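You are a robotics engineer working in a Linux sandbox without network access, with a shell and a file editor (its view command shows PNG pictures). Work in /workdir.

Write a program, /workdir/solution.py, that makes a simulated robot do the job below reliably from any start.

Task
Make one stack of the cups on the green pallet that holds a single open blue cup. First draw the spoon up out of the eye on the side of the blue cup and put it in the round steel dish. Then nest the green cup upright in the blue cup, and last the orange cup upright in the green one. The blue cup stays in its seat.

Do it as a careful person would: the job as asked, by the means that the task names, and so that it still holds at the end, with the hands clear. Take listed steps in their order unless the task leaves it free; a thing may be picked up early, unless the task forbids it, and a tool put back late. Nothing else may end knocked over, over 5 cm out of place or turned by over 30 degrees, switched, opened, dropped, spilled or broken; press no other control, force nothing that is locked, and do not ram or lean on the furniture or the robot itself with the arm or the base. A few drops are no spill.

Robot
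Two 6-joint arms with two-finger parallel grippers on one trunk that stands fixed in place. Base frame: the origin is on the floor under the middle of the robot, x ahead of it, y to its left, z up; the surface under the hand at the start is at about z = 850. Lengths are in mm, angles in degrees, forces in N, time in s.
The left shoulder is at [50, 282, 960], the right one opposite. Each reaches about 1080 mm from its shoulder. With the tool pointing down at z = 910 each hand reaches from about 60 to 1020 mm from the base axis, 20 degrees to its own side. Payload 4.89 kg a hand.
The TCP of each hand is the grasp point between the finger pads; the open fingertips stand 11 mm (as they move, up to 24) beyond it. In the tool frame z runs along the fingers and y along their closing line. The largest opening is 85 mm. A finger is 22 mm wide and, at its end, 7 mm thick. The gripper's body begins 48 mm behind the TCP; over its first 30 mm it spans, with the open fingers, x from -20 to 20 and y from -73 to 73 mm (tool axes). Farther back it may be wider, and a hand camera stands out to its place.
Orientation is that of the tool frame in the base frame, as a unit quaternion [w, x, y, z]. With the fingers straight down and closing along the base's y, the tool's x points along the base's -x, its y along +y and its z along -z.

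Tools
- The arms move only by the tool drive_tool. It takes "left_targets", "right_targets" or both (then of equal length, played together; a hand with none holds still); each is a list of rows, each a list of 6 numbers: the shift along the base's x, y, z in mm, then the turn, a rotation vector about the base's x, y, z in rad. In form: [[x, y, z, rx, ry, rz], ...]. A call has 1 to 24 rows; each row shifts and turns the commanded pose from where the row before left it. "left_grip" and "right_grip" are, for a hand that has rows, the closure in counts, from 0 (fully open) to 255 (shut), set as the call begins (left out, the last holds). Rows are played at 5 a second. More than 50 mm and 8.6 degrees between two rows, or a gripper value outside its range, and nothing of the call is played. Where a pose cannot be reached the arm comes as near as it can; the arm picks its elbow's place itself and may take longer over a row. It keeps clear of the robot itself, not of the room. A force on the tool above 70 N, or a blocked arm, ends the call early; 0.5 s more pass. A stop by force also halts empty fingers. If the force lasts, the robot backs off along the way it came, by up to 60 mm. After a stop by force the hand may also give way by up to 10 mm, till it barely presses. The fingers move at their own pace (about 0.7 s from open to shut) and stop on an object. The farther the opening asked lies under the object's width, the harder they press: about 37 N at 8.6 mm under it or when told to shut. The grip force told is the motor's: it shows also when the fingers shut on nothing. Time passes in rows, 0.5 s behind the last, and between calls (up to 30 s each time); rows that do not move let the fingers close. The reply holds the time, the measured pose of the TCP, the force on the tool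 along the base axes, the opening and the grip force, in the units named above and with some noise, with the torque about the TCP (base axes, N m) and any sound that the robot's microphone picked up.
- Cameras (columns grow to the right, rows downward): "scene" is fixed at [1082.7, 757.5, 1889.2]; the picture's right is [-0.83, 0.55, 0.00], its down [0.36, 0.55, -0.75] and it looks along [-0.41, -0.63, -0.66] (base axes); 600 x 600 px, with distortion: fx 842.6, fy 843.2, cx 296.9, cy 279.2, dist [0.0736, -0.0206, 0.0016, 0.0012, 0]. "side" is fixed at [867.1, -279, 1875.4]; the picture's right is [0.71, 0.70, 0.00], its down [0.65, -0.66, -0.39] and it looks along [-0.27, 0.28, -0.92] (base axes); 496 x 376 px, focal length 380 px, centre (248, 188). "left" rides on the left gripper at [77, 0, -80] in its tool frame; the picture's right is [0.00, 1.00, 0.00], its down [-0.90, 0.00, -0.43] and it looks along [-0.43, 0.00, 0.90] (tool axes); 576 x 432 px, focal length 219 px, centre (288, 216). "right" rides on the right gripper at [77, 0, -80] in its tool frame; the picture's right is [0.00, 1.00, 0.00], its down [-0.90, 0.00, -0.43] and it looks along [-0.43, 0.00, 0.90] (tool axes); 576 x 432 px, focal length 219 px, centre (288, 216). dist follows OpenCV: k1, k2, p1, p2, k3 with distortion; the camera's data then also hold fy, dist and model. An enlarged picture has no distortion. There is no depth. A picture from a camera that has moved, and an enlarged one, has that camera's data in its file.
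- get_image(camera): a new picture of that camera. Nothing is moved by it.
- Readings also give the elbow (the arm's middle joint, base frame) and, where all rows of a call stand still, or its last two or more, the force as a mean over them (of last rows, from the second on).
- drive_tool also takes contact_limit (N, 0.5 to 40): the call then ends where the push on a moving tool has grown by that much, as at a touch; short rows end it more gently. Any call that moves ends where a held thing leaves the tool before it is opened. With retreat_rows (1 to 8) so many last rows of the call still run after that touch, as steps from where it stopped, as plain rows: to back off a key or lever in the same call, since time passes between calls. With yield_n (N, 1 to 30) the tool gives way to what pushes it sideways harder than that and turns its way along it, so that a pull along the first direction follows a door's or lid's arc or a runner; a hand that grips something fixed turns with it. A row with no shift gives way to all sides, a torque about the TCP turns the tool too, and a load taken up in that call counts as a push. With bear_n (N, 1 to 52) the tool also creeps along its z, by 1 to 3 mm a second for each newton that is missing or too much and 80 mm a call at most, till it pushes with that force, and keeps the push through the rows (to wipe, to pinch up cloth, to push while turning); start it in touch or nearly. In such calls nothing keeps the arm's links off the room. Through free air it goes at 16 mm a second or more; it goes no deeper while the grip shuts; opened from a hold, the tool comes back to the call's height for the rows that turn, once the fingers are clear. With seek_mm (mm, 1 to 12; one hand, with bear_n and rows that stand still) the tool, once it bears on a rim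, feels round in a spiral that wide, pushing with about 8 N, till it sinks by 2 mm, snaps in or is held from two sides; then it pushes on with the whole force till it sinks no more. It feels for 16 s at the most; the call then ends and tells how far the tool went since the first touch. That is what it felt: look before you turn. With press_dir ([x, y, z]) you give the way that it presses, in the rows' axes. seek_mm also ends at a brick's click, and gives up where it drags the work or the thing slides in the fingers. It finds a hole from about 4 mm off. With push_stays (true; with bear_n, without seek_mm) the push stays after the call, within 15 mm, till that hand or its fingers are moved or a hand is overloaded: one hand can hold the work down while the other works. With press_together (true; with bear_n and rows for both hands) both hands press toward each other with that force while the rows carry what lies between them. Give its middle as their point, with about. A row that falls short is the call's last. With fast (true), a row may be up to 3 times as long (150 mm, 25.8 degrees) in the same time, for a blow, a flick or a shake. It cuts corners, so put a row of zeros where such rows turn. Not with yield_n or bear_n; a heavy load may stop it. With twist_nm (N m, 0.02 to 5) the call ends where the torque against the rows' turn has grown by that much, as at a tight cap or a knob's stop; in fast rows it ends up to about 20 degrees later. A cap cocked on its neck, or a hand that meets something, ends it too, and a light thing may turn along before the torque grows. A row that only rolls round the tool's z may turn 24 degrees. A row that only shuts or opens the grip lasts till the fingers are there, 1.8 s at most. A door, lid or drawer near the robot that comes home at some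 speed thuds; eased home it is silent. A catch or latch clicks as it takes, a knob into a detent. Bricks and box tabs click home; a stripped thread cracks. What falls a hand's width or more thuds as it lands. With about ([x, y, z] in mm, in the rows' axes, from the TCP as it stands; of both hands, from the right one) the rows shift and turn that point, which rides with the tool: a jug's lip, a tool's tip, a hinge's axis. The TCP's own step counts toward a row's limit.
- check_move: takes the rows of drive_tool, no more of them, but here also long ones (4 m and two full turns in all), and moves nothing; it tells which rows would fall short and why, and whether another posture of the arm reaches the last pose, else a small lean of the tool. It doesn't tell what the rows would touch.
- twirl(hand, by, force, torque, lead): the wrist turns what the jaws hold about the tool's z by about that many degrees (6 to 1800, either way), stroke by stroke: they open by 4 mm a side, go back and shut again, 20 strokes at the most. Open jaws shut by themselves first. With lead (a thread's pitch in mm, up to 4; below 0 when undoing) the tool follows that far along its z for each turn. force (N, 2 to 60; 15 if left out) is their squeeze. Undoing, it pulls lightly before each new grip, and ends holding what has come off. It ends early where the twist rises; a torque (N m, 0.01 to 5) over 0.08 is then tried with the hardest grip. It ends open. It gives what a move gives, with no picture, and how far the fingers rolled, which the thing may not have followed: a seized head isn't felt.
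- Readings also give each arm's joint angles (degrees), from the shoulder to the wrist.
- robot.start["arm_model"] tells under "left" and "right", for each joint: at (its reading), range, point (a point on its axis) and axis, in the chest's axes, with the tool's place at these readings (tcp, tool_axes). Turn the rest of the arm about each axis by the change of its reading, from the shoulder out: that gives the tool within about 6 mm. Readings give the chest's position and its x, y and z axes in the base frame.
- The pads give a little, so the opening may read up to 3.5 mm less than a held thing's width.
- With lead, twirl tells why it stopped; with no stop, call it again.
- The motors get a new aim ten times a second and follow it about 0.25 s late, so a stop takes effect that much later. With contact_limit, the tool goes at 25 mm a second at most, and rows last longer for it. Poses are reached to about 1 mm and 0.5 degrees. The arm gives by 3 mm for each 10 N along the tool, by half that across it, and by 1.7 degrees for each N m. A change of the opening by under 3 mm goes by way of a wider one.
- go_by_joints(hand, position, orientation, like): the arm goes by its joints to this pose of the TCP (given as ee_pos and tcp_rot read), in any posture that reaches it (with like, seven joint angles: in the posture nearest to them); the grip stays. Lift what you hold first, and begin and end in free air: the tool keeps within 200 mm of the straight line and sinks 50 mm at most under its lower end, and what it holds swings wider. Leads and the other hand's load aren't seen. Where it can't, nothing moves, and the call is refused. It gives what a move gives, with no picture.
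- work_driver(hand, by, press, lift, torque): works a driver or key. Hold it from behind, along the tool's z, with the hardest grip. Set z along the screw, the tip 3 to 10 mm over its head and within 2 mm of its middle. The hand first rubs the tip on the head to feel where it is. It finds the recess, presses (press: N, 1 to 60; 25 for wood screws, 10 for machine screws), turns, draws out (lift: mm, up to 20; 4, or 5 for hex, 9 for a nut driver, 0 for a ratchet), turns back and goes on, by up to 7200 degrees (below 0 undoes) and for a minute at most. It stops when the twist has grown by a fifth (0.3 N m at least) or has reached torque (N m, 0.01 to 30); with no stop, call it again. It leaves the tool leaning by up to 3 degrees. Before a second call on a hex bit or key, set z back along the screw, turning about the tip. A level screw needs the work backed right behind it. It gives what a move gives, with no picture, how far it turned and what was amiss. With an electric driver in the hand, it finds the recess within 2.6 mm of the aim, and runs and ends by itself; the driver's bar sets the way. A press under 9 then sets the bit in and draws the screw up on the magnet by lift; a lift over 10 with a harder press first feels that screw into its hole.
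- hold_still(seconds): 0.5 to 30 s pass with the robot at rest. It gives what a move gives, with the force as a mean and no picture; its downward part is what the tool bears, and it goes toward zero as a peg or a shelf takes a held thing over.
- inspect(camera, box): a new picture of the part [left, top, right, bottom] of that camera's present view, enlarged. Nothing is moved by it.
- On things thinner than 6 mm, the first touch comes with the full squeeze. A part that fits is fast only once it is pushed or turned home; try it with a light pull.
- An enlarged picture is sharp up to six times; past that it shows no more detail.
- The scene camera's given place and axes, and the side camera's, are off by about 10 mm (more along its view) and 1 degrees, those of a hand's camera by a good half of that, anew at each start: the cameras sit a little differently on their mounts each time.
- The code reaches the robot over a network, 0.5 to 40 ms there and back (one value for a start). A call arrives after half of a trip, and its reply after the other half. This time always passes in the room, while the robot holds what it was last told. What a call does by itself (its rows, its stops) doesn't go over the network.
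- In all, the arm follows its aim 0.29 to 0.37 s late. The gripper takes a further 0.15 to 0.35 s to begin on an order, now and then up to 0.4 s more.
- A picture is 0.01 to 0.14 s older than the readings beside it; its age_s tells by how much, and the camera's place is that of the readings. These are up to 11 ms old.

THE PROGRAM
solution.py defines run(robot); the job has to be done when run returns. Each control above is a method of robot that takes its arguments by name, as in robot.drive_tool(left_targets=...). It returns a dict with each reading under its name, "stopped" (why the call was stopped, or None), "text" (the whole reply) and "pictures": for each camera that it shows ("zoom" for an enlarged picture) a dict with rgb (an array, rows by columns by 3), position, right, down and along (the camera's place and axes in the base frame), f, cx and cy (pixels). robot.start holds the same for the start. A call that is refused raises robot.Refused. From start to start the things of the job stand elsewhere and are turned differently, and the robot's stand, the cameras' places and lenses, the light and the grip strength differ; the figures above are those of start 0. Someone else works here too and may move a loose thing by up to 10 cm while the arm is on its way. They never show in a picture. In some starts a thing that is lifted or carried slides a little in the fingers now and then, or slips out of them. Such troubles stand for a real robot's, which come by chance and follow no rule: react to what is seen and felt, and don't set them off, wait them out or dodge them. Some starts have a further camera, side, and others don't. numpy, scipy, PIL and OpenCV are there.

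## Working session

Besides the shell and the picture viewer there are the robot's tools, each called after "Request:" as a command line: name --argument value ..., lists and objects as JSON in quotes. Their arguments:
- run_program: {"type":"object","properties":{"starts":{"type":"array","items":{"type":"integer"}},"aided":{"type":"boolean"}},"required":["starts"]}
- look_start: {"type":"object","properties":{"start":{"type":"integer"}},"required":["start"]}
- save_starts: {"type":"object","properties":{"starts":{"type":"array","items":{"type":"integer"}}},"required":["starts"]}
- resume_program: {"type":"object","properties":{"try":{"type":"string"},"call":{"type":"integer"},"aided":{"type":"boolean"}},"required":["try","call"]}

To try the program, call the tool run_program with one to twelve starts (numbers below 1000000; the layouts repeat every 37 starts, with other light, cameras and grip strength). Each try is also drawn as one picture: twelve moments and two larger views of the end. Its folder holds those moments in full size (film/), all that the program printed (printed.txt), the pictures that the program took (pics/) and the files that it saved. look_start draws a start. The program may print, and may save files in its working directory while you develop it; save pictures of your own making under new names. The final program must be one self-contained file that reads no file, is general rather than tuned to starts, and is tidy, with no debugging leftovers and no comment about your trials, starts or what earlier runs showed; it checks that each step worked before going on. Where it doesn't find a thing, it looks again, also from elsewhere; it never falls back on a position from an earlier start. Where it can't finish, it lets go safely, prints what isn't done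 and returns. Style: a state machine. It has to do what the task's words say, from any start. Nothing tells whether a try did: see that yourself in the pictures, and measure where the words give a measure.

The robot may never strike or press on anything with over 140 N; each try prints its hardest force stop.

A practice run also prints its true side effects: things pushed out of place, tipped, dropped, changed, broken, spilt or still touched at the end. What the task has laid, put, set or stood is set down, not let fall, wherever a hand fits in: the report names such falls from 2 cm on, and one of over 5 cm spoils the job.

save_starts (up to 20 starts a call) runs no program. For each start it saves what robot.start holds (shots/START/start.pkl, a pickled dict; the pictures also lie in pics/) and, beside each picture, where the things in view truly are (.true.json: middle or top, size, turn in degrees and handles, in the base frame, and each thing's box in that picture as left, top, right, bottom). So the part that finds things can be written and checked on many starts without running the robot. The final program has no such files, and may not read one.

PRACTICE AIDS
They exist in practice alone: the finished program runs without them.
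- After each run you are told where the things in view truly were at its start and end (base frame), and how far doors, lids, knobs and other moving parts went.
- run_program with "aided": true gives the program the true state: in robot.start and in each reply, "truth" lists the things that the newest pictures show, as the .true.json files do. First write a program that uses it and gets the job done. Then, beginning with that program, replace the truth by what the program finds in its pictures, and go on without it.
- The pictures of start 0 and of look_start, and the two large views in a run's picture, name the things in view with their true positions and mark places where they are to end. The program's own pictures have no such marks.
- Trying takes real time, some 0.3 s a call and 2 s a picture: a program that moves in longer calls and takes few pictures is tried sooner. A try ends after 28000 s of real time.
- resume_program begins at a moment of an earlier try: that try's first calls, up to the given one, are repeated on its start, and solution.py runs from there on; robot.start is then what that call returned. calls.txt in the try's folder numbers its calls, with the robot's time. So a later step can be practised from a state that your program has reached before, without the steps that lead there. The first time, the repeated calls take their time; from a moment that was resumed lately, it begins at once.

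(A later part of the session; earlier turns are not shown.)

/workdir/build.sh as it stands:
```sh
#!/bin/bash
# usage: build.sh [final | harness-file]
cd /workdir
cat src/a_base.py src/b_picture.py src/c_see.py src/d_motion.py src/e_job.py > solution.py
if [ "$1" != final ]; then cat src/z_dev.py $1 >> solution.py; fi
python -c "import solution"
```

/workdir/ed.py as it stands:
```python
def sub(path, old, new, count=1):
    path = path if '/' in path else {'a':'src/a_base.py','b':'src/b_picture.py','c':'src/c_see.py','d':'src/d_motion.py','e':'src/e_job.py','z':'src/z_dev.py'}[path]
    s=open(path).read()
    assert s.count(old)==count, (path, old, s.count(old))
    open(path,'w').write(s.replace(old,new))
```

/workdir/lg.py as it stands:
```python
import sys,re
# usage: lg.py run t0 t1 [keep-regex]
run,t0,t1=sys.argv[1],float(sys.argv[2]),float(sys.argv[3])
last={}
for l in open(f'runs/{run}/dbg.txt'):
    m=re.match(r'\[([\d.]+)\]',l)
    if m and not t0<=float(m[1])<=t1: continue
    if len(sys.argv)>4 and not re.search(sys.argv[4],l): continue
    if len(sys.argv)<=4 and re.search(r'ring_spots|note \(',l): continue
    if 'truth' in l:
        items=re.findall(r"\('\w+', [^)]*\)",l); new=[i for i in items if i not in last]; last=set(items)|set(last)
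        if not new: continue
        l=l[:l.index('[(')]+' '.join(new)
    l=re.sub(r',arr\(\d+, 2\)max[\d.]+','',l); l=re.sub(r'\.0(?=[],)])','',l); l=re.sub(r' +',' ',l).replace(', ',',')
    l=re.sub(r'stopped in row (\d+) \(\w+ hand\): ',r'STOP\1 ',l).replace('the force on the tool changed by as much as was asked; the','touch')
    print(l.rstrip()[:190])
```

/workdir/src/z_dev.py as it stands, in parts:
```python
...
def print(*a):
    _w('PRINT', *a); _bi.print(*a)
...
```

```bash
cd /workdir && for s in 282 288 36 32 23 29 121 98 76 73; do echo "== $s"; python lg.py 046_start$s 0 400 'plan|SLANT|PRINT|REJECT|STATE (draw|lay)' | cut -c1-150;  sed -n '/STATE draw_spoon/,/STATE lay_spoon/p' runs/046_start$s/dbg.txt | grep -E 'find_mouth|truth' | sed -E 's/,arr.*//; s/\.0([],)])/\1/g; s/, /,/g' | sed -E "s/\('(ste|cup)',\[[0-9]+,-?[0-9]+,(871|873|898)\][^)]*\),?//g" | tail -3 | cut -c1-170; done
```

```text
== 282
[53.7] STATE draw_spoon
[97.5] plan 271 of 12 open 44 <<run_path>.HeldSpoon object at 0x7fa1e0
[100.2] SLANT 52 twist 46 [14.2,64.2,0,35.1,127.3,44.2,-53.2]
[105.8] STATE lay_spoon
[110.7] plan 25 of 23 open 45 90
[121.8] PRINT Not done: the green cup is not nested; the orange cup is not nested.
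[102.3]       truth 19 [('cof',[894,121,942],-79,88),('cup',[902,161,925],-100,0),]
[105.8]       truth 20 [('cof',[892,104,1031],-95,89),('cup',[902,161,925],-101,0),]
[105.8]    find_mouth (pic20,[903.3,167,972.4]) -> (0.97,[903.3,169,973],[-0,0,1]
== 288
[58] STATE draw_spoon
[65.9] plan 185 of 10 open 44 <<run_path>.HeldSpoon object at 0x7fe280
[69.6] SLANT 52 twist 46 [14.2,64.9,0,33.7,125.9,43.5,-54.8]
[75] STATE lay_spoon
[79.5] plan 25 of 22 open 45 90
[91.8] PRINT Not done: the green cup is not nested; the orange cup is not nested.
[71.5]       truth 14 [('cof',[894,124,942],-40,89),('cup',[903,164,925],-101,0),]
[75]       truth 15 [('cof',[893,109,1031],-55,89),('cup',[903,164,925],-101,0),]
[75]    find_mouth (pic15,[902.9,170,972.6]) -> (0.93,[903.9,171.3,972.8],[0,-0,1]
== 36
[55.4] STATE draw_spoon
[62.5] plan 205 of 8 open 44 <<run_path>.HeldSpoon object at 0x7f6e3a
[66.2] SLANT 45 twist 38 [10.6,63.3,0,33.4,123.7,51.9,-63.1]
[71.5] STATE lay_spoon
[78.3] plan 23 of 23 open 45 90
[89.9] PRINT Not done: the green cup is not nested; the orange cup is not nested.
[68]       truth 14 [('cof',[939,45,943],12,91),('cup',[947,85,925],-101,1),]
[71.5]       truth 15 [('cof',[933,30,1032],-8,90),('cup',[946,84,925],-103,0),]
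[71.5]    find_mouth (pic15,[946.9,91,972.4]) -> (0.98,[948,92.6,972.5],[-0,-0,1]
== 32
[56] STATE draw_spoon
[65.3] plan 68 of 20 open 44 <<run_path>.HeldSpoon object at 0x7f732d
[69.1] SLANT 35 twist 32 [12.6,57.1,0,38.7,111.3,57.9,-62.4]
[74.6] STATE lay_spoon
[79] plan 25 of 13 open 45 120
[91.8] PRINT Not done: the green cup is not nested; the orange cup is not nested.
[71]       truth 14 [('cof',[880,44,942],-11,90),('cup',[888,84,925],-100,0),]
[74.6]       truth 15 [('cof',[878,26,1030],22,91),('cup',[887,82,925],-101,0),]
[74.6]    find_mouth (pic15,[889,90.6,972]) -> (0.99,[889.8,89.6,972.4],[0,-0.01,1]
== 23
[52] STATE draw_spoon
[94.5] plan 270 of 12 open 44 <<run_path>.HeldSpoon object at 0x7fc34c
[97.3] SLANT 52 twist 45 [14.3,64.1,0,35.1,127.2,44.8,-53.3]
[102.8] STATE lay_spoon
[107.6] plan 25 of 23 open 45 90
[118.4] PRINT Not done: the green cup is not nested; the orange cup is not nested.
[99.4]       truth 19 [('cof',[895,120,942],-43,89),('cup',[903,160,925],-101,0),]
[102.8]       truth 20 [('cof',[890,104,1031],-55,89),('cup',[902,159,925],-102,0),]
[102.8]    find_mouth (pic20,[903,166.5,973]) -> (0.94,[903.9,167.3,972.7],[-0,0.01,1]
== 29
[55.9] STATE draw_spoon
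[62.1] plan 171 of 12 open 44 <<run_path>.HeldSpoon object at 0x7f8970
[65.9] SLANT 52 twist 45 [14.5,64.4,0,34.8,128.1,44.9,-52.7]
[71.3] STATE lay_spoon
[76.6] plan 26 of 22 open 45 90
[87.1] PRINT Not done: the green cup is not nested; the orange cup is not nested.
[67.9]       truth 14 [('cof',[895,124,942],-18,90),('cup',[903,164,925],-100,0),]
[71.3]       truth 15 [('cof',[890,106,1030],-6,90),('cup',[902,162,925],-102,0),]
[71.3]    find_mouth (pic15,[903.1,170.8,972.4]) -> (0.97,[904.1,170.6,972.7],[0,0,1]
== 121
[52.1] STATE draw_spoon
[94.9] plan 143 of 23 open 44 <<run_path>.HeldSpoon object at 0x7f0681
[97.6] SLANT 35 twist 31 [15.4,53.5,0,45.5,116,58.8,-59.3]
[103.7] STATE lay_spoon
[109] plan 30 of 13 open 45 135
[121.6] PRINT Not done: the green cup is not nested; the orange cup is not nested.
[100.1]       truth 19 [('cof',[846,76,942],10,91),('cup',[853,116,925],-100,0),]
[103.7]       truth 20 [('cof',[842,59,1031],9,91),('cup',[852,114,925],-100,0),]
[103.7]    find_mouth (pic20,[852.9,122.5,973.2]) -> (0.98,[854,122,972.4],[0,-0,1]
== 98
[51.4] STATE draw_spoon
[59.9] plan 60 of 21 open 44 <<run_path>.HeldSpoon object at 0x7f8b21
[63.5] SLANT 35 twist 34 [4.7,52.2,0,46.4,109,56.3,-71.5]
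[69] STATE lay_spoon
[73.4] plan 23 of 13 open 45 105
[84.2] PRINT Not done: the green cup is not nested; the orange cup is not nested.
[65.5]       truth 14 [('cof',[895,-71,942],-14,90),('cup',[903,-31,925],-101,0),]
[69]       truth 15 [('cof',[891,-86,1030],-2,90),('cup',[902,-32,925],-102,0),]
[69]    find_mouth (pic15,[903.3,-24.8,971.9]) -> (0.97,[904.1,-24,971.9],[0,-0,1]
== 76
[53.8] STATE draw_spoon
[61.1] plan 55 of 22 open 44 <<run_path>.HeldSpoon object at 0x7f7564
[63.8] SLANT 35 twist 34 [1.6,49.9,0,49.9,108.1,55.6,-75.5]
[69.3] STATE lay_spoon
[74.7] plan 19 of 23 open 45 75
[87.1] PRINT Not done: the green cup is not nested; the orange cup is not nested.
[65.8]       truth 14 [('cof',[893,-113,942],-68,89),('cup',[900,-74,925],-100,0),]
[69.3]       truth 15 [('cof',[892,-131,1030],-57,89),('cup',[900,-74,925],-100,0),]
[69.3]    find_mouth (pic15,[902.9,-68.2,972.6]) -> (0.98,[901.3,-66.9,972.9],[0,0,1]
== 73
[56.9] STATE draw_spoon
[64.8] plan 208 of 8 open 44 <<run_path>.HeldSpoon object at 0x7f6430
[68.7] SLANT 46 twist 38 [10.5,63,0,34.2,124.1,51.8,-63.3]
[74] STATE lay_spoon
[80.8] plan 23 of 23 open 45 90
[91.6] PRINT Not done: the green cup is not nested; the orange cup is not nested.
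[70.5]       truth 14 [('cof',[938,43,943],89,91),('cup',[946,84,925],-100,0),]
[74]       truth 15 [('cof',[934,28,1031],94,90),('cup',[946,83,925],-101,0),]
[74]    find_mouth (pic15,[946.1,90.2,972.1]) -> (0.96,[947.4,90.9,972.2],[0,-0,1]
```

```bash
cd /workdir && python - <<'E'
from ed import sub
sub('a','"twist": (-62, -32, 32, 62, 5)','"twist": (-52, -32, 32, 52, 5)')
sub('e','(35, 25, 45, 15, 52, 60), (0, 9, -9, 18, -18))','(35, 25, 45, 15, 52), (0, 9, -9, 18, -18))')
E
./build.sh && awk 'length>120' src/[a-e]_*.py; cat > sumry.py <<'E'
import sys,re,glob
for d in sorted(glob.glob(f'runs/{sys.argv[1]}_start*'),key=lambda d:int(d.split('start')[1])):
    t=open(d+'/dbg.txt').read()
    pr=[f"{m[1]}:{m[2][:70]}" for m in re.finditer(r'\[(\d+)\.\d\] PRINT (.*)',t) if not m[2].startswith('Done')]
    st=re.findall(r'STATE (\w+)',t)
    print(d[9:], len(st),'states', t.count('THUD'),'thud', '|'.join(pr))
E
```

```text
(no output)
```

Request:
run_program --starts '[296,298,306,319,320,321,325,326,327,328,331,332]' --aided true

```text
start 296: the program ran to its end; ended at 263 s after 188 calls; force stops 0; side effects: none; picture: runs/047_start296/film.png
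truly, at the start (base frame, mm): coffee spoon middle [858.0, 43.0, 942.0], turned -24.0 degrees; steel parts dish middle [657.0, -259.0, 871.0], turned 36.0 degrees; cup middle [764.0, -47.0, 898.0], turned -177.0 degrees; cup middle [866.0, 82.0, 925.0], turned -100.0 degrees; cup middle [502.0, 243.0, 898.0], turned -79.0 degrees
truly, at the end (base frame, mm): coffee spoon middle [657.0, -260.0, 867.0], turned 93.0 degrees; steel parts dish middle [657.0, -259.0, 871.0], turned 36.0 degrees; cup middle [859.0, 91.0, 949.0], turned -167.0 degrees; cup middle [865.0, 84.0, 925.0], turned -99.0 degrees; cup middle [868.0, 85.0, 974.0], turned -86.0 degrees
truly, parts that move: lid stopper turns from 0 (shut) to 80 (open) degrees: 0 at the start, 0 to 0 on the way, 0 at the end
nest_cup: the load has slipped out of the fingers
Done: the spoon is in the dish and the cups are stacked.

start 298: the program ran to its end; ended at 175 s after 124 calls; force stops 0; side effects: none; picture: runs/047_start298/film.png
truly, at the start (base frame, mm): coffee spoon middle [894.0, -115.0, 942.0], turned -24.0 degrees; steel parts dish middle [603.0, -447.0, 871.0], turned 171.0 degrees; cup middle [483.0, -157.0, 898.0], turned 172.0 degrees; cup middle [902.0, -76.0, 925.0], turned -100.0 degrees; cup middle [444.0, -6.0, 898.0], turned -116.0 degrees
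truly, at the end (base frame, mm): coffee spoon middle [600.0, -447.0, 867.0], turned 74.0 degrees; steel parts dish middle [603.0, -447.0, 871.0], turned 171.0 degrees; cup middle [899.0, -58.0, 950.0], turned 110.0 degrees; cup middle [900.0, -74.0, 925.0], turned -99.0 degrees; cup middle [896.0, -72.0, 974.0], turned -131.0 degrees
Done: the spoon is in the dish and the cups are stacked.

start 306: the program ran to its end; ended at 216 s after 148 calls; force stops 0; side effects: none; picture: runs/047_start306/film.png
truly, at the start (base frame, mm): coffee spoon middle [844.0, 75.0, 942.0], turned -24.0 degrees; steel parts dish middle [804.0, -42.0, 873.0], turned 7.0 degrees; cup middle [375.0, 105.0, 898.0], turned 81.0 degrees; cup middle [852.0, 114.0, 925.0], turned -100.0 degrees; cup middle [543.0, 190.0, 898.0], turned 47.0 degrees; puzzle tray middle [620.0, 370.0, 856.0], turned -88.0 degrees
truly, at the end (base frame, mm): coffee spoon middle [802.0, -41.0, 869.0], turned 136.0 degrees; steel parts dish middle [804.0, -42.0, 873.0], turned 7.0 degrees; cup middle [852.0, 132.0, 949.0], turned 99.0 degrees; cup middle [852.0, 115.0, 925.0], turned -103.0 degrees; cup middle [860.0, 129.0, 974.0], turned 41.0 degrees; lid stopper middle [529.0, 685.0, 872.0], turned to 0.0 degrees (shut 0.0, open 80.0); cup lid middle [519.0, 703.0, 860.0], turned 110.0 degrees
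truly, parts that move: lid stopper turns from 0 (shut) to 80 (open) degrees: 0 at the start, 0 to 0 on the way, 0 at the end; rail carriage slides from 0 (shut) to 300 (open) mm: 0 at the start, 0 to 0 on the way, 0 at the end
Done: the spoon is in the dish and the cups are stacked.

start 319: the program ran to its end; ended at 238 s after 164 calls; force stops 0; side effects: none; picture: runs/047_start319/film.png
truly, at the start (base frame, mm): coffee spoon middle [894.0, 119.0, 942.0], turned -24.0 degrees; steel parts dish middle [600.0, -125.0, 871.0], turned 142.0 degrees; cup middle [465.0, 46.0, 898.0], turned -90.0 degrees; cup middle [902.0, 158.0, 925.0], turned -100.0 degrees; cup middle [542.0, 422.0, 898.0], turned -3.0 degrees
truly, at the end (base frame, mm): coffee spoon middle [599.0, -127.0, 867.0], turned 90.0 degrees; steel parts dish middle [600.0, -125.0, 871.0], turned 142.0 degrees; cup middle [905.0, 160.0, 949.0], turned -81.0 degrees; cup middle [902.0, 160.0, 925.0], turned -100.0 degrees; cup middle [910.0, 163.0, 972.0], turned -34.0 degrees
truly, parts that move: rail carriage slides from 0 (shut) to 300 (open) mm: 0 at the start, 0 to 0 on the way, 0 at the end; lid stopper turns from 0 (shut) to 80 (open) degrees: 0 at the start, 0 to 0 on the way, 0 at the end; red emergency stop slides from 0 (shut) to 8 (open) mm: 0 at the start, 0 to 0 on the way, 0 at the end; lid stopper turns from 0 (shut) to 80 (open) degrees: 0 at the start, 0 to 0 on the way, 0 at the end; blue print button slides from 0 (shut) to 3 (open) mm: -0 at the start, -0 to -0 on the way, -0 at the end; lid stopper turns from 0 (shut) to 80 (open) degrees: 0 at the start, 0 to 0 on the way, 0 at the end
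pinch_cup: the green cup is not as it was seen
Done: the spoon is in the dish and the cups are stacked.

start 320: the program ran to its end; ended at 200 s after 141 calls; force stops 0; side effects: none; picture: runs/047_start320/film.png
truly, at the start (base frame, mm): coffee spoon middle [894.0, -72.0, 942.0], turned -24.0 degrees; steel parts dish middle [856.0, -311.0, 871.0], turned 104.0 degrees; cup middle [636.0, -132.0, 898.0], turned -51.0 degrees; cup middle [902.0, -33.0, 925.0], turned -100.0 degrees; cup middle [824.0, 210.0, 898.0], turned -162.0 degrees
truly, at the end (base frame, mm): coffee spoon middle [855.0, -309.0, 867.0], turned 103.0 degrees; steel parts dish middle [856.0, -311.0, 871.0], turned 104.0 degrees; cup middle [908.0, -30.0, 951.0], turned -48.0 degrees; cup middle [901.0, -32.0, 925.0], turned -102.0 degrees; cup middle [894.0, -22.0, 975.0], turned 171.0 degrees
Done: the spoon is in the dish and the cups are stacked.

start 321: the program ran to its end; ended at 206 s after 146 calls; force stops 0; side effects: none; picture: runs/047_start321/film.png
truly, at the start (base frame, mm): coffee spoon middle [894.0, -59.0, 942.0], turned -24.0 degrees; steel parts dish middle [811.0, -196.0, 871.0], turned -82.0 degrees; cup middle [480.0, -104.0, 898.0], turned 133.0 degrees; cup middle [902.0, -20.0, 925.0], turned -100.0 degrees; cup middle [679.0, 120.0, 898.0], turned -59.0 degrees
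truly, at the end (base frame, mm): coffee spoon middle [806.0, -198.0, 867.0], turned 107.0 degrees; steel parts dish middle [811.0, -196.0, 871.0], turned -82.0 degrees; cup middle [905.0, -1.0, 949.0], turned 83.0 degrees; cup middle [903.0, -18.0, 925.0], turned -97.0 degrees; cup middle [905.0, -18.0, 974.0], turned -84.0 degrees
pinch_cup: the green cup is not as it was seen
Done: the spoon is in the dish and the cups are stacked.

start 325: the program ran to its end; ended at 275 s after 192 calls; force stops 0; side effects: none; picture: runs/047_start325/film.png
truly, at the start (base frame, mm): coffee spoon middle [894.0, 123.0, 942.0], turned -24.0 degrees; steel parts dish middle [706.0, -199.0, 871.0], turned -179.0 degrees; cup middle [452.0, 19.0, 898.0], turned -6.0 degrees; cup middle [902.0, 162.0, 925.0], turned -100.0 degrees; cup middle [720.0, 216.0, 898.0], turned -127.0 degrees
truly, at the end (base frame, mm): coffee spoon middle [708.0, -202.0, 867.0], turned 90.0 degrees; steel parts dish middle [706.0, -199.0, 871.0], turned -179.0 degrees; cup middle [913.0, 175.0, 950.0], turned 18.0 degrees; cup middle [903.0, 164.0, 925.0], turned -101.0 degrees; cup middle [901.0, 165.0, 973.0], turned -118.0 degrees
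truly, parts that move: rail carriage slides from 0 (shut) to 300 (open) mm: 0 at the start, 0 to 0 on the way, 0 at the end
nest_cup: the load has slipped out of the fingers
Done: the spoon is in the dish and the cups are stacked.

start 326: the program ran to its end; ended at 197 s after 139 calls; force stops 0; side effects: none; picture: runs/047_start326/film.png
truly, at the start (base frame, mm): coffee spoon middle [794.0, 26.0, 942.0], turned -24.0 degrees; steel parts dish middle [392.0, -158.0, 871.0], turned -142.0 degrees; cup middle [458.0, 22.0, 898.0], turned 41.0 degrees; cup middle [802.0, 65.0, 925.0], turned -100.0 degrees; cup middle [642.0, 258.0, 898.0], turned -23.0 degrees
truly, at the end (base frame, mm): coffee spoon middle [390.0, -160.0, 867.0], turned 99.0 degrees; steel parts dish middle [392.0, -158.0, 871.0], turned -142.0 degrees; cup middle [810.0, 80.0, 949.0], turned 32.0 degrees; cup middle [802.0, 67.0, 925.0], turned -101.0 degrees; cup middle [810.0, 70.0, 972.0], turned -37.0 degrees; cup pallet middle [600.0, -605.0, 875.0], turned -90.0 degrees; lid stopper middle [478.0, 785.0, 872.0], turned to 0.0 degrees (shut 0.0, open 80.0)
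truly, parts that move: lid stopper turns from 0 (shut) to 80 (open) degrees: 0 at the start, 0 to 0 on the way, 0 at the end
Done: the spoon is in the dish and the cups are stacked.

start 327: the program ran to its end; ended at 199 s after 139 calls; force stops 0; side effects: none; picture: runs/047_start327/film.png
truly, at the start (base frame, mm): coffee spoon middle [800.0, 43.0, 942.0], turned -24.0 degrees; steel parts dish middle [719.0, -182.0, 871.0], turned -52.0 degrees; cup middle [534.0, 2.0, 898.0], turned 114.0 degrees; cup middle [808.0, 82.0, 925.0], turned -100.0 degrees; cup middle [635.0, 148.0, 898.0], turned -26.0 degrees; puzzle tray middle [620.0, 420.0, 856.0], turned -88.0 degrees
truly, at the end (base frame, mm): coffee spoon middle [715.0, -182.0, 867.0], turned 91.0 degrees; steel parts dish middle [719.0, -182.0, 871.0], turned -52.0 degrees; cup middle [806.0, 97.0, 950.0], turned 115.0 degrees; cup middle [808.0, 81.0, 925.0], turned -102.0 degrees; cup middle [817.0, 85.0, 976.0], turned -28.0 degrees; lid stopper middle [529.0, 735.0, 872.0], turned to 0.0 degrees (shut 0.0, open 80.0)
truly, parts that move: lid stopper turns from 0 (shut) to 80 (open) degrees: 0 at the start, 0 to 0 on the way, 0 at the end
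Done: the spoon is in the dish and the cups are stacked.

start 328: the program ran to its end; ended at 214 s after 151 calls; force stops 0; side effects: none; picture: runs/047_start328/film.png
truly, at the start (base frame, mm): coffee spoon middle [879.0, 43.0, 942.0], turned -24.0 degrees; steel parts dish middle [802.0, -112.0, 871.0], turned -160.0 degrees; cup middle [660.0, 62.0, 898.0], turned -174.0 degrees; cup middle [887.0, 82.0, 925.0], turned -100.0 degrees; cup middle [533.0, 244.0, 898.0], turned 129.0 degrees; puzzle tray middle [620.0, 420.0, 856.0], turned -88.0 degrees
truly, at the end (base frame, mm): coffee spoon middle [805.0, -115.0, 867.0], turned 122.0 degrees; steel parts dish middle [802.0, -112.0, 871.0], turned -160.0 degrees; cup middle [881.0, 87.0, 949.0], turned -148.0 degrees; cup middle [886.0, 83.0, 925.0], turned -103.0 degrees; cup middle [884.0, 99.0, 973.0], turned 117.0 degrees; lid stopper middle [528.0, 735.0, 872.0], turned to 0.0 degrees (shut 0.0, open 80.0)
truly, parts that move: lid stopper turns from 0 (shut) to 80 (open) degrees: 0 at the start, 0 to 0 on the way, 0 at the end
Done: the spoon is in the dish and the cups are stacked.

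start 331: the program ran to its end; ended at 235 s after 159 calls; force stops 0; side effects: none; picture: runs/047_start331/film.png
truly, at the start (base frame, mm): coffee spoon middle [844.0, 64.0, 942.0], turned -24.0 degrees; steel parts dish middle [839.0, -226.0, 873.0], turned -107.0 degrees; cup middle [673.0, -64.0, 898.0], turned -22.0 degrees; cup middle [852.0, 103.0, 925.0], turned -100.0 degrees; cup middle [465.0, 411.0, 898.0], turned 61.0 degrees
truly, at the end (base frame, mm): coffee spoon middle [839.0, -221.0, 869.0], turned 102.0 degrees; steel parts dish middle [839.0, -226.0, 873.0], turned -106.0 degrees; cup middle [861.0, 112.0, 949.0], turned -10.0 degrees; cup middle [851.0, 105.0, 925.0], turned -103.0 degrees; cup middle [861.0, 112.0, 972.0], turned -10.0 degrees
truly, parts that move: rail carriage slides from 0 (shut) to 300 (open) mm: 0 at the start, 0 to 0 on the way, 0 at the end; lid stopper turns from 0 (shut) to 80 (open) degrees: 0 at the start, 0 to 0 on the way, 0 at the end
lay_spoon: the load has slipped out of the fingers
Done: the spoon is in the dish and the cups are stacked.

start 332: the program ran to its end; ended at 218 s after 145 calls; force stops 0; side effects: none; picture: runs/047_start332/film.png
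truly, at the start (base frame, mm): coffee spoon middle [937.0, 43.0, 942.0], turned -24.0 degrees; steel parts dish middle [521.0, -189.0, 871.0], turned -152.0 degrees; cup middle [687.0, 38.0, 898.0], turned 88.0 degrees; cup middle [945.0, 82.0, 925.0], turned -100.0 degrees; cup middle [699.0, 221.0, 898.0], turned -93.0 degrees
truly, at the end (base frame, mm): coffee spoon middle [523.0, -190.0, 867.0], turned 89.0 degrees; steel parts dish middle [521.0, -189.0, 871.0], turned -152.0 degrees; cup middle [943.0, 98.0, 950.0], turned 95.0 degrees; cup middle [943.0, 81.0, 925.0], turned -98.0 degrees; cup middle [942.0, 81.0, 974.0], turned -108.0 degrees
truly, parts that move: rail carriage slides from 0 (shut) to 300 (open) mm: 0 at the start, 0 to 0 on the way, 0 at the end; lid stopper turns from 0 (shut) to 80 (open) degrees: 0 at the start, 0 to 0 on the way, 0 at the end; red emergency stop slides from 0 (shut) to 8 (open) mm: 0 at the start, 0 to 0 on the way, 0 at the end
Done: the spoon is in the dish and the cups are stacked.
```

```bash
cd /workdir && python sumry.py 047; python lg.py 047_start331 50 140 'STATE|go|PRINT|cof' | cut -c1-150 | sed -n '/STATE draw/,$p' | head -40
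```

```text
start296 19 states 0 thud 181:nest_cup: the load has slipped out of the fingers
start298 13 states 0 thud 
start306 13 states 0 thud 
start319 15 states 0 thud 151:pinch_cup: the green cup is not as it was seen
start320 13 states 0 thud 
start321 15 states 0 thud 109:pinch_cup: the green cup is not as it was seen
start325 19 states 0 thud 193:nest_cup: the load has slipped out of the fingers
start326 13 states 0 thud 
start327 13 states 0 thud 
start328 13 states 0 thud 
start331 16 states 0 thud 82:lay_spoon: the load has slipped out of the fingers
start332 13 states 0 thud 
[54.4] STATE draw_spoon
[59.9] go right [801,-175,1080] n 21 err [0.8,0.6,-0.4] post [738,6,-124] w 85.2 0.0
[64] go right [839,28,1019] n 16 err [-1.2,-0.3,-0.5] post [744,15,-63] w 44.3 0.2
[66.7] go right [843,54,983] n 10 err [1.6,1,0.6] post [750,17,-60] w 44.3 0.2
[67.8] go right [843,54,983] n 2 err [-0.4,-0.4,-0.6] post [747,17,-60] w 44.3 0.0
[69.7] go right [843,53,982] n 1 err [-0.1,0,0.1] post [745,17,-60] w 29.4 10.2
[73.2] go right [840,37,1071] n 14 err [-0.7,0.6,-0.1] post [766,16,-61] w 29.4 10.2
[73.2] truth 14 ('cof',[841,50,1032],-35,89) ('cup',[852,105,925],-102,0)
[73.2] STATE lay_spoon
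[77.7] go right [830,-192,982] n 14 err [0.4,-0.1,-0.5] post [742,-0,-90] w 29.4 10.0
[77.7] truth 15 ('cof',[837,-221,953],104,152)
[82.4] go right [830,-192,889] n 20 err [1.2,0.7,5.1] post [720,-0,-90] w 25.5 0.7 STOP20 touch
[82.4] PRINT lay_spoon: the load has slipped out of the fingers
[82.4] STATE recover
[84.3] go right [831,-191,894] n 1 err [0.1,0,0] post [720,-0,-90] w 42.6 0.2
[86.2] go right [825,-169,938] n 6 err [-0.4,-0.6,-0.1] post [734,-1,-88] w 42.6 0.0
[86.2] STATE survey
[91.7] go right [437,-235,1248] n 24 err [-0,-1,-0.7] post [529,20,33] w 85.2 0.1
[95.5] go right [462,-368,1273] n 15 err [1,0.5,1.3] post [573,-10,-107] w 85.2 0.0
[99.5] go right [340,-560,1240] n 16 err [-0.4,0.4,-1.1] post [552,-0,-52] w 85.2 0.2
[102.4] go left [437,235,1248] n 11 err [-1.2,-1,1.7] post [533,20,-33] w 85.4 0.1
[106.2] go left [462,368,1273] n 15 err [1.7,1.8,-1.3] post [572,-10,107] w 85.4 0.1
[106.2] STATE find_spoon
[111.2] go left [340,560,1240] n 16 err [0.3,-0.1,-1] post [552,0,52] w 85.4 0.1
[116] go right [873,-155,1087] n 20 err [-2.4,0.2,0.9] post [738,22,-81] w 85.2 0.2
[116] truth 22 ('cof',[839,-221,869],102,171) ('ste',[839,-226,873],-106,3)
[116] STATE check_stack
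[120.3] go right [764,117,1083] n 11 err [2.3,0.7,1.2] post [743,27,-122] w 85.2 0.0
[120.3] STATE find_cup
[127.3] go right [340,-560,1240] n 25 err [-0.8,0.4,-2.2] post [552,-0,-52] w 85.2 0.2
[131.6] go left [769,164,1155] n 17 err [-0.5,0.8,0.6] post [616,34,-2] w 85.4 0.0
[135.8] go left [825,143,1065] n 15 err [-1.3,0.5,1] post [690,22,-90] w 85.4 0.1
```

Request:
run_program --starts '[334,336,337,338,339,340,341,342,344,345,346,347]' --aided true

```text
start 334: the program ran to its end; ended at 168 s after 122 calls; force stops 0; side effects: none; picture: runs/048_start334/film.png
truly, at the start (base frame, mm): coffee spoon middle [844.0, -140.0, 942.0], turned -24.0 degrees; steel parts dish middle [845.0, -337.0, 871.0], turned -13.0 degrees; cup middle [497.0, -266.0, 898.0], turned 24.0 degrees; cup middle [852.0, -101.0, 925.0], turned -100.0 degrees; cup middle [598.0, 174.0, 898.0], turned -150.0 degrees
truly, at the end (base frame, mm): coffee spoon middle [849.0, -334.0, 867.0], turned 107.0 degrees; steel parts dish middle [845.0, -337.0, 871.0], turned -13.0 degrees; cup middle [861.0, -86.0, 949.0], turned 34.0 degrees; cup middle [852.0, -99.0, 925.0], turned -101.0 degrees; cup middle [846.0, -86.0, 972.0], turned 147.0 degrees; lid stopper middle [528.0, 735.0, 872.0], turned to 0.0 degrees (shut 0.0, open 80.0)
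truly, parts that move: lid stopper turns from 0 (shut) to 80 (open) degrees: 0 at the start, 0 to 0 on the way, 0 at the end
Done: the spoon is in the dish and the cups are stacked.

start 336: the program ran to its end; ended at 196 s after 142 calls; force stops 0; side effects: none; picture: runs/048_start336/film.png
truly, at the start (base frame, mm): coffee spoon middle [679.0, -7.0, 942.0], turned -24.0 degrees; steel parts dish middle [446.0, -271.0, 871.0], turned -67.0 degrees; cup middle [362.0, 17.0, 898.0], turned -21.0 degrees; cup middle [687.0, 32.0, 925.0], turned -100.0 degrees; cup middle [412.0, 367.0, 898.0], turned 112.0 degrees; L-shaped puzzle piece middle [634.0, -414.0, 853.0], turned -172.0 degrees; puzzle tray middle [570.0, 370.0, 856.0], turned -88.0 degrees; puzzle tile middle [670.0, -459.0, 853.0], turned -84.0 degrees
truly, at the end (base frame, mm): coffee spoon middle [441.0, -270.0, 867.0], turned 89.0 degrees; steel parts dish middle [446.0, -271.0, 871.0], turned -67.0 degrees; cup middle [696.0, 37.0, 949.0], turned -37.0 degrees; cup middle [687.0, 34.0, 925.0], turned -102.0 degrees; cup middle [697.0, 44.0, 972.0], turned 12.0 degrees
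truly, parts that move: lid stopper turns from 0 (shut) to 80 (open) degrees: 0 at the start, 0 to 0 on the way, 0 at the end
Done: the spoon is in the dish and the cups are stacked.

start 337: the program ran to its end; ended at 197 s after 140 calls; force stops 0; side effects: none; picture: runs/048_start337/film.png
truly, at the start (base frame, mm): coffee spoon middle [794.0, 31.0, 942.0], turned -24.0 degrees; steel parts dish middle [460.0, -295.0, 871.0], turned -53.0 degrees; cup middle [455.0, -20.0, 898.0], turned 75.0 degrees; cup middle [802.0, 70.0, 925.0], turned -100.0 degrees; cup middle [495.0, 180.0, 898.0], turned 146.0 degrees; puzzle tray middle [570.0, 470.0, 856.0], turned -88.0 degrees
truly, at the end (base frame, mm): coffee spoon middle [462.0, -299.0, 867.0], turned 91.0 degrees; steel parts dish middle [460.0, -295.0, 871.0], turned -53.0 degrees; cup middle [806.0, 89.0, 950.0], turned 73.0 degrees; cup middle [802.0, 72.0, 925.0], turned -99.0 degrees; cup middle [802.0, 89.0, 974.0], turned 100.0 degrees
Done: the spoon is in the dish and the cups are stacked.

start 338: the program ran to its end; ended at 171 s after 122 calls; force stops 0; side effects: none; picture: runs/048_start338/film.png
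truly, at the start (base frame, mm): coffee spoon middle [844.0, -58.0, 942.0], turned -24.0 degrees; steel parts dish middle [707.0, -340.0, 871.0], turned 59.0 degrees; cup middle [479.0, -256.0, 898.0], turned 92.0 degrees; cup middle [852.0, -19.0, 925.0], turned -100.0 degrees; cup middle [471.0, 2.0, 898.0], turned -154.0 degrees; lid stopper middle [528.0, 785.0, 872.0], turned to 0.0 degrees (shut 0.0, open 80.0); cup lid middle [519.0, 804.0, 860.0], turned 110.0 degrees; puzzle tray middle [620.0, 470.0, 856.0], turned -88.0 degrees
truly, at the end (base frame, mm): coffee spoon middle [707.0, -341.0, 867.0], turned 75.0 degrees; steel parts dish middle [707.0, -340.0, 871.0], turned 59.0 degrees; cup middle [851.0, -3.0, 949.0], turned 103.0 degrees; cup middle [851.0, -19.0, 925.0], turned -100.0 degrees; cup middle [845.0, -7.0, 972.0], turned 152.0 degrees
truly, parts that move: lid stopper turns from 0 (shut) to 80 (open) degrees: 0 at the start, 0 to 0 on the way, 0 at the end
Done: the spoon is in the dish and the cups are stacked.

start 339: the program ran to its end; ended at 217 s after 158 calls; force stops 0; side effects: none; picture: runs/048_start339/film.png
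truly, at the start (base frame, mm): coffee spoon middle [746.0, 43.0, 942.0], turned -24.0 degrees; steel parts dish middle [460.0, -255.0, 871.0], turned 30.0 degrees; cup middle [461.0, -36.0, 898.0], turned 111.0 degrees; cup middle [754.0, 82.0, 925.0], turned -100.0 degrees; cup middle [414.0, 182.0, 898.0], turned -172.0 degrees
truly, at the end (base frame, mm): coffee spoon middle [457.0, -257.0, 867.0], turned 91.0 degrees; steel parts dish middle [460.0, -255.0, 871.0], turned 30.0 degrees; cup middle [751.0, 99.0, 949.0], turned 101.0 degrees; cup middle [751.0, 83.0, 925.0], turned -102.0 degrees; cup middle [746.0, 86.0, 972.0], turned -147.0 degrees
truly, parts that move: lid stopper turns from 0 (shut) to 80 (open) degrees: 0 at the start, 0 to 0 on the way, 0 at the end
pinch_cup: the green cup is not as it was seen
Done: the spoon is in the dish and the cups are stacked.

start 340: the program ran to its end; ended at 164 s after 121 calls; force stops 0; side effects: none; picture: runs/048_start340/film.png
truly, at the start (base frame, mm): coffee spoon middle [844.0, -100.0, 942.0], turned -24.0 degrees; steel parts dish middle [550.0, -366.0, 871.0], turned -37.0 degrees; cup middle [617.0, -149.0, 898.0], turned 75.0 degrees; cup middle [852.0, -61.0, 925.0], turned -100.0 degrees; cup middle [396.0, -8.0, 898.0], turned 16.0 degrees
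truly, at the end (base frame, mm): coffee spoon middle [554.0, -365.0, 867.0], turned 86.0 degrees; steel parts dish middle [550.0, -366.0, 871.0], turned -37.0 degrees; cup middle [855.0, -42.0, 949.0], turned 80.0 degrees; cup middle [852.0, -59.0, 925.0], turned -102.0 degrees; cup middle [862.0, -52.0, 972.0], turned -11.0 degrees
truly, parts that move: lid stopper turns from 0 (shut) to 80 (open) degrees: 0 at the start, 0 to 0 on the way, 0 at the end
Done: the spoon is in the dish and the cups are stacked.

start 341: the program ran to its end; ended at 196 s after 140 calls; force stops 0; side effects: none; picture: runs/048_start341/film.png
truly, at the start (base frame, mm): coffee spoon middle [673.0, -6.0, 943.0], turned -97.0 degrees; steel parts dish middle [523.0, -446.0, 871.0], turned 94.0 degrees; cup middle [625.0, -187.0, 898.0], turned 126.0 degrees; cup middle [680.0, 32.0, 925.0], turned -100.0 degrees; cup middle [389.0, 173.0, 898.0], turned 36.0 degrees
truly, at the end (base frame, mm): coffee spoon middle [534.0, -450.0, 867.0], turned 64.0 degrees; steel parts dish middle [523.0, -446.0, 871.0], turned 94.0 degrees; cup middle [675.0, 48.0, 950.0], turned 138.0 degrees; cup middle [680.0, 34.0, 925.0], turned -101.0 degrees; cup middle [689.0, 40.0, 974.0], turned -20.0 degrees
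truly, parts that move: lid stopper turns from 0 (shut) to 80 (open) degrees: 0 at the start, 0 to 0 on the way, 0 at the end
lay_spoon: the load has slipped out of the fingers
Done: the spoon is in the dish and the cups are stacked.

start 342: the program ran to its end; ended at 197 s after 138 calls; force stops 0; side effects: none; picture: runs/048_start342/film.png
truly, at the start (base frame, mm): coffee spoon middle [773.0, 43.0, 942.0], turned -24.0 degrees; steel parts dish middle [625.0, -227.0, 871.0], turned 176.0 degrees; cup middle [450.0, 26.0, 898.0], turned -38.0 degrees; cup middle [781.0, 82.0, 925.0], turned -100.0 degrees; cup middle [451.0, 197.0, 898.0], turned 55.0 degrees; puzzle tray middle [620.0, 420.0, 856.0], turned -88.0 degrees; L-shaped puzzle piece middle [728.0, -364.0, 853.0], turned -172.0 degrees
truly, at the end (base frame, mm): coffee spoon middle [621.0, -230.0, 867.0], turned 87.0 degrees; steel parts dish middle [625.0, -227.0, 871.0], turned 176.0 degrees; cup middle [787.0, 84.0, 949.0], turned -49.0 degrees; cup middle [780.0, 82.0, 925.0], turned -100.0 degrees; cup middle [786.0, 97.0, 975.0], turned 51.0 degrees; lid stopper middle [529.0, 735.0, 872.0], turned to 0.0 degrees (shut 0.0, open 80.0)
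truly, parts that move: lid stopper turns from 0 (shut) to 80 (open) degrees: 0 at the start, 0 to 0 on the way, 0 at the end
Done: the spoon is in the dish and the cups are stacked.

start 344: the program ran to its end; ended at 170 s after 124 calls; force stops 0; side effects: none; picture: runs/048_start344/film.png
truly, at the start (base frame, mm): coffee spoon middle [842.0, -94.0, 943.0], turned -38.0 degrees; steel parts dish middle [626.0, -303.0, 871.0], turned -160.0 degrees; cup middle [701.0, -67.0, 898.0], turned 93.0 degrees; cup middle [849.0, -56.0, 926.0], turned -100.0 degrees; cup middle [638.0, 166.0, 898.0], turned 165.0 degrees
truly, at the end (base frame, mm): coffee spoon middle [622.0, -301.0, 867.0], turned 82.0 degrees; steel parts dish middle [626.0, -303.0, 871.0], turned -160.0 degrees; cup middle [849.0, -36.0, 951.0], turned 87.0 degrees; cup middle [846.0, -53.0, 926.0], turned -104.0 degrees; cup middle [841.0, -41.0, 975.0], turned 151.0 degrees
truly, parts that move: lid stopper turns from 0 (shut) to 80 (open) degrees: 0 at the start, 0 to 0 on the way, 0 at the end
Done: the spoon is in the dish and the cups are stacked.

start 345: the program ran to its end; ended at 188 s after 137 calls; force stops 0; side effects: none; picture: runs/048_start345/film.png
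truly, at the start (base frame, mm): coffee spoon middle [794.0, -104.0, 942.0], turned -24.0 degrees; steel parts dish middle [726.0, -320.0, 871.0], turned -177.0 degrees; cup middle [539.0, -124.0, 898.0], turned 76.0 degrees; cup middle [802.0, -65.0, 925.0], turned -100.0 degrees; cup middle [416.0, 181.0, 898.0], turned 32.0 degrees
truly, at the end (base frame, mm): coffee spoon middle [723.0, -321.0, 867.0], turned 93.0 degrees; steel parts dish middle [726.0, -320.0, 871.0], turned -177.0 degrees; cup middle [804.0, -46.0, 949.0], turned 81.0 degrees; cup middle [802.0, -63.0, 925.0], turned -100.0 degrees; cup middle [811.0, -57.0, 974.0], turned -18.0 degrees; lid stopper middle [479.0, 735.0, 872.0], turned to 0.0 degrees (shut 0.0, open 80.0); cup lid middle [469.0, 753.0, 860.0], turned 110.0 degrees
truly, parts that move: lid stopper turns from 0 (shut) to 80 (open) degrees: 0 at the start, 0 to 0 on the way, 0 at the end
pinch_cup: the green cup is not as it was seen
Done: the spoon is in the dish and the cups are stacked.

start 346: the program ran to its end; ended at 220 s after 156 calls; force stops 0; side effects: none; picture: runs/048_start346/film.png
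truly, at the start (base frame, mm): coffee spoon middle [852.0, -7.0, 942.0], turned -24.0 degrees; steel parts dish middle [438.0, -319.0, 871.0], turned 41.0 degrees; cup middle [464.0, -82.0, 898.0], turned 48.0 degrees; cup middle [860.0, 32.0, 925.0], turned -100.0 degrees; cup middle [488.0, 275.0, 898.0], turned -169.0 degrees
truly, at the end (base frame, mm): coffee spoon middle [437.0, -321.0, 867.0], turned 87.0 degrees; steel parts dish middle [438.0, -319.0, 871.0], turned 41.0 degrees; cup middle [868.0, 47.0, 949.0], turned 37.0 degrees; cup middle [860.0, 34.0, 925.0], turned -101.0 degrees; cup middle [854.0, 38.0, 973.0], turned -149.0 degrees
truly, parts that move: lid stopper turns from 0 (shut) to 80 (open) degrees: 0 at the start, 0 to 0 on the way, 0 at the end
pinch_cup: the orange cup is not as it was seen
Done: the spoon is in the dish and the cups are stacked.

start 347: the program ran to its end; ended at 166 s after 121 calls; force stops 0; side effects: none; picture: runs/048_start347/film.png
truly, at the start (base frame, mm): coffee spoon middle [794.0, -82.0, 942.0], turned -24.0 degrees; steel parts dish middle [426.0, -337.0, 871.0], turned 38.0 degrees; cup middle [741.0, -208.0, 898.0], turned -41.0 degrees; cup middle [802.0, -43.0, 925.0], turned -100.0 degrees; cup middle [640.0, 95.0, 898.0], turned -73.0 degrees; L-shaped puzzle piece middle [749.0, -489.0, 853.0], turned -172.0 degrees
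truly, at the end (base frame, mm): coffee spoon middle [420.0, -334.0, 867.0], turned 92.0 degrees; steel parts dish middle [426.0, -337.0, 871.0], turned 38.0 degrees; cup middle [811.0, -37.0, 950.0], turned -27.0 degrees; cup middle [802.0, -41.0, 925.0], turned -103.0 degrees; cup middle [803.0, -42.0, 974.0], turned -91.0 degrees; lid stopper middle [479.0, 685.0, 872.0], turned to 0.0 degrees (shut 0.0, open 80.0); cup lid middle [469.0, 703.0, 860.0], turned 110.0 degrees
truly, parts that move: lid stopper turns from 0 (shut) to 80 (open) degrees: 0 at the start, 0 to 0 on the way, 0 at the end
Done: the spoon is in the dish and the cups are stacked.
```

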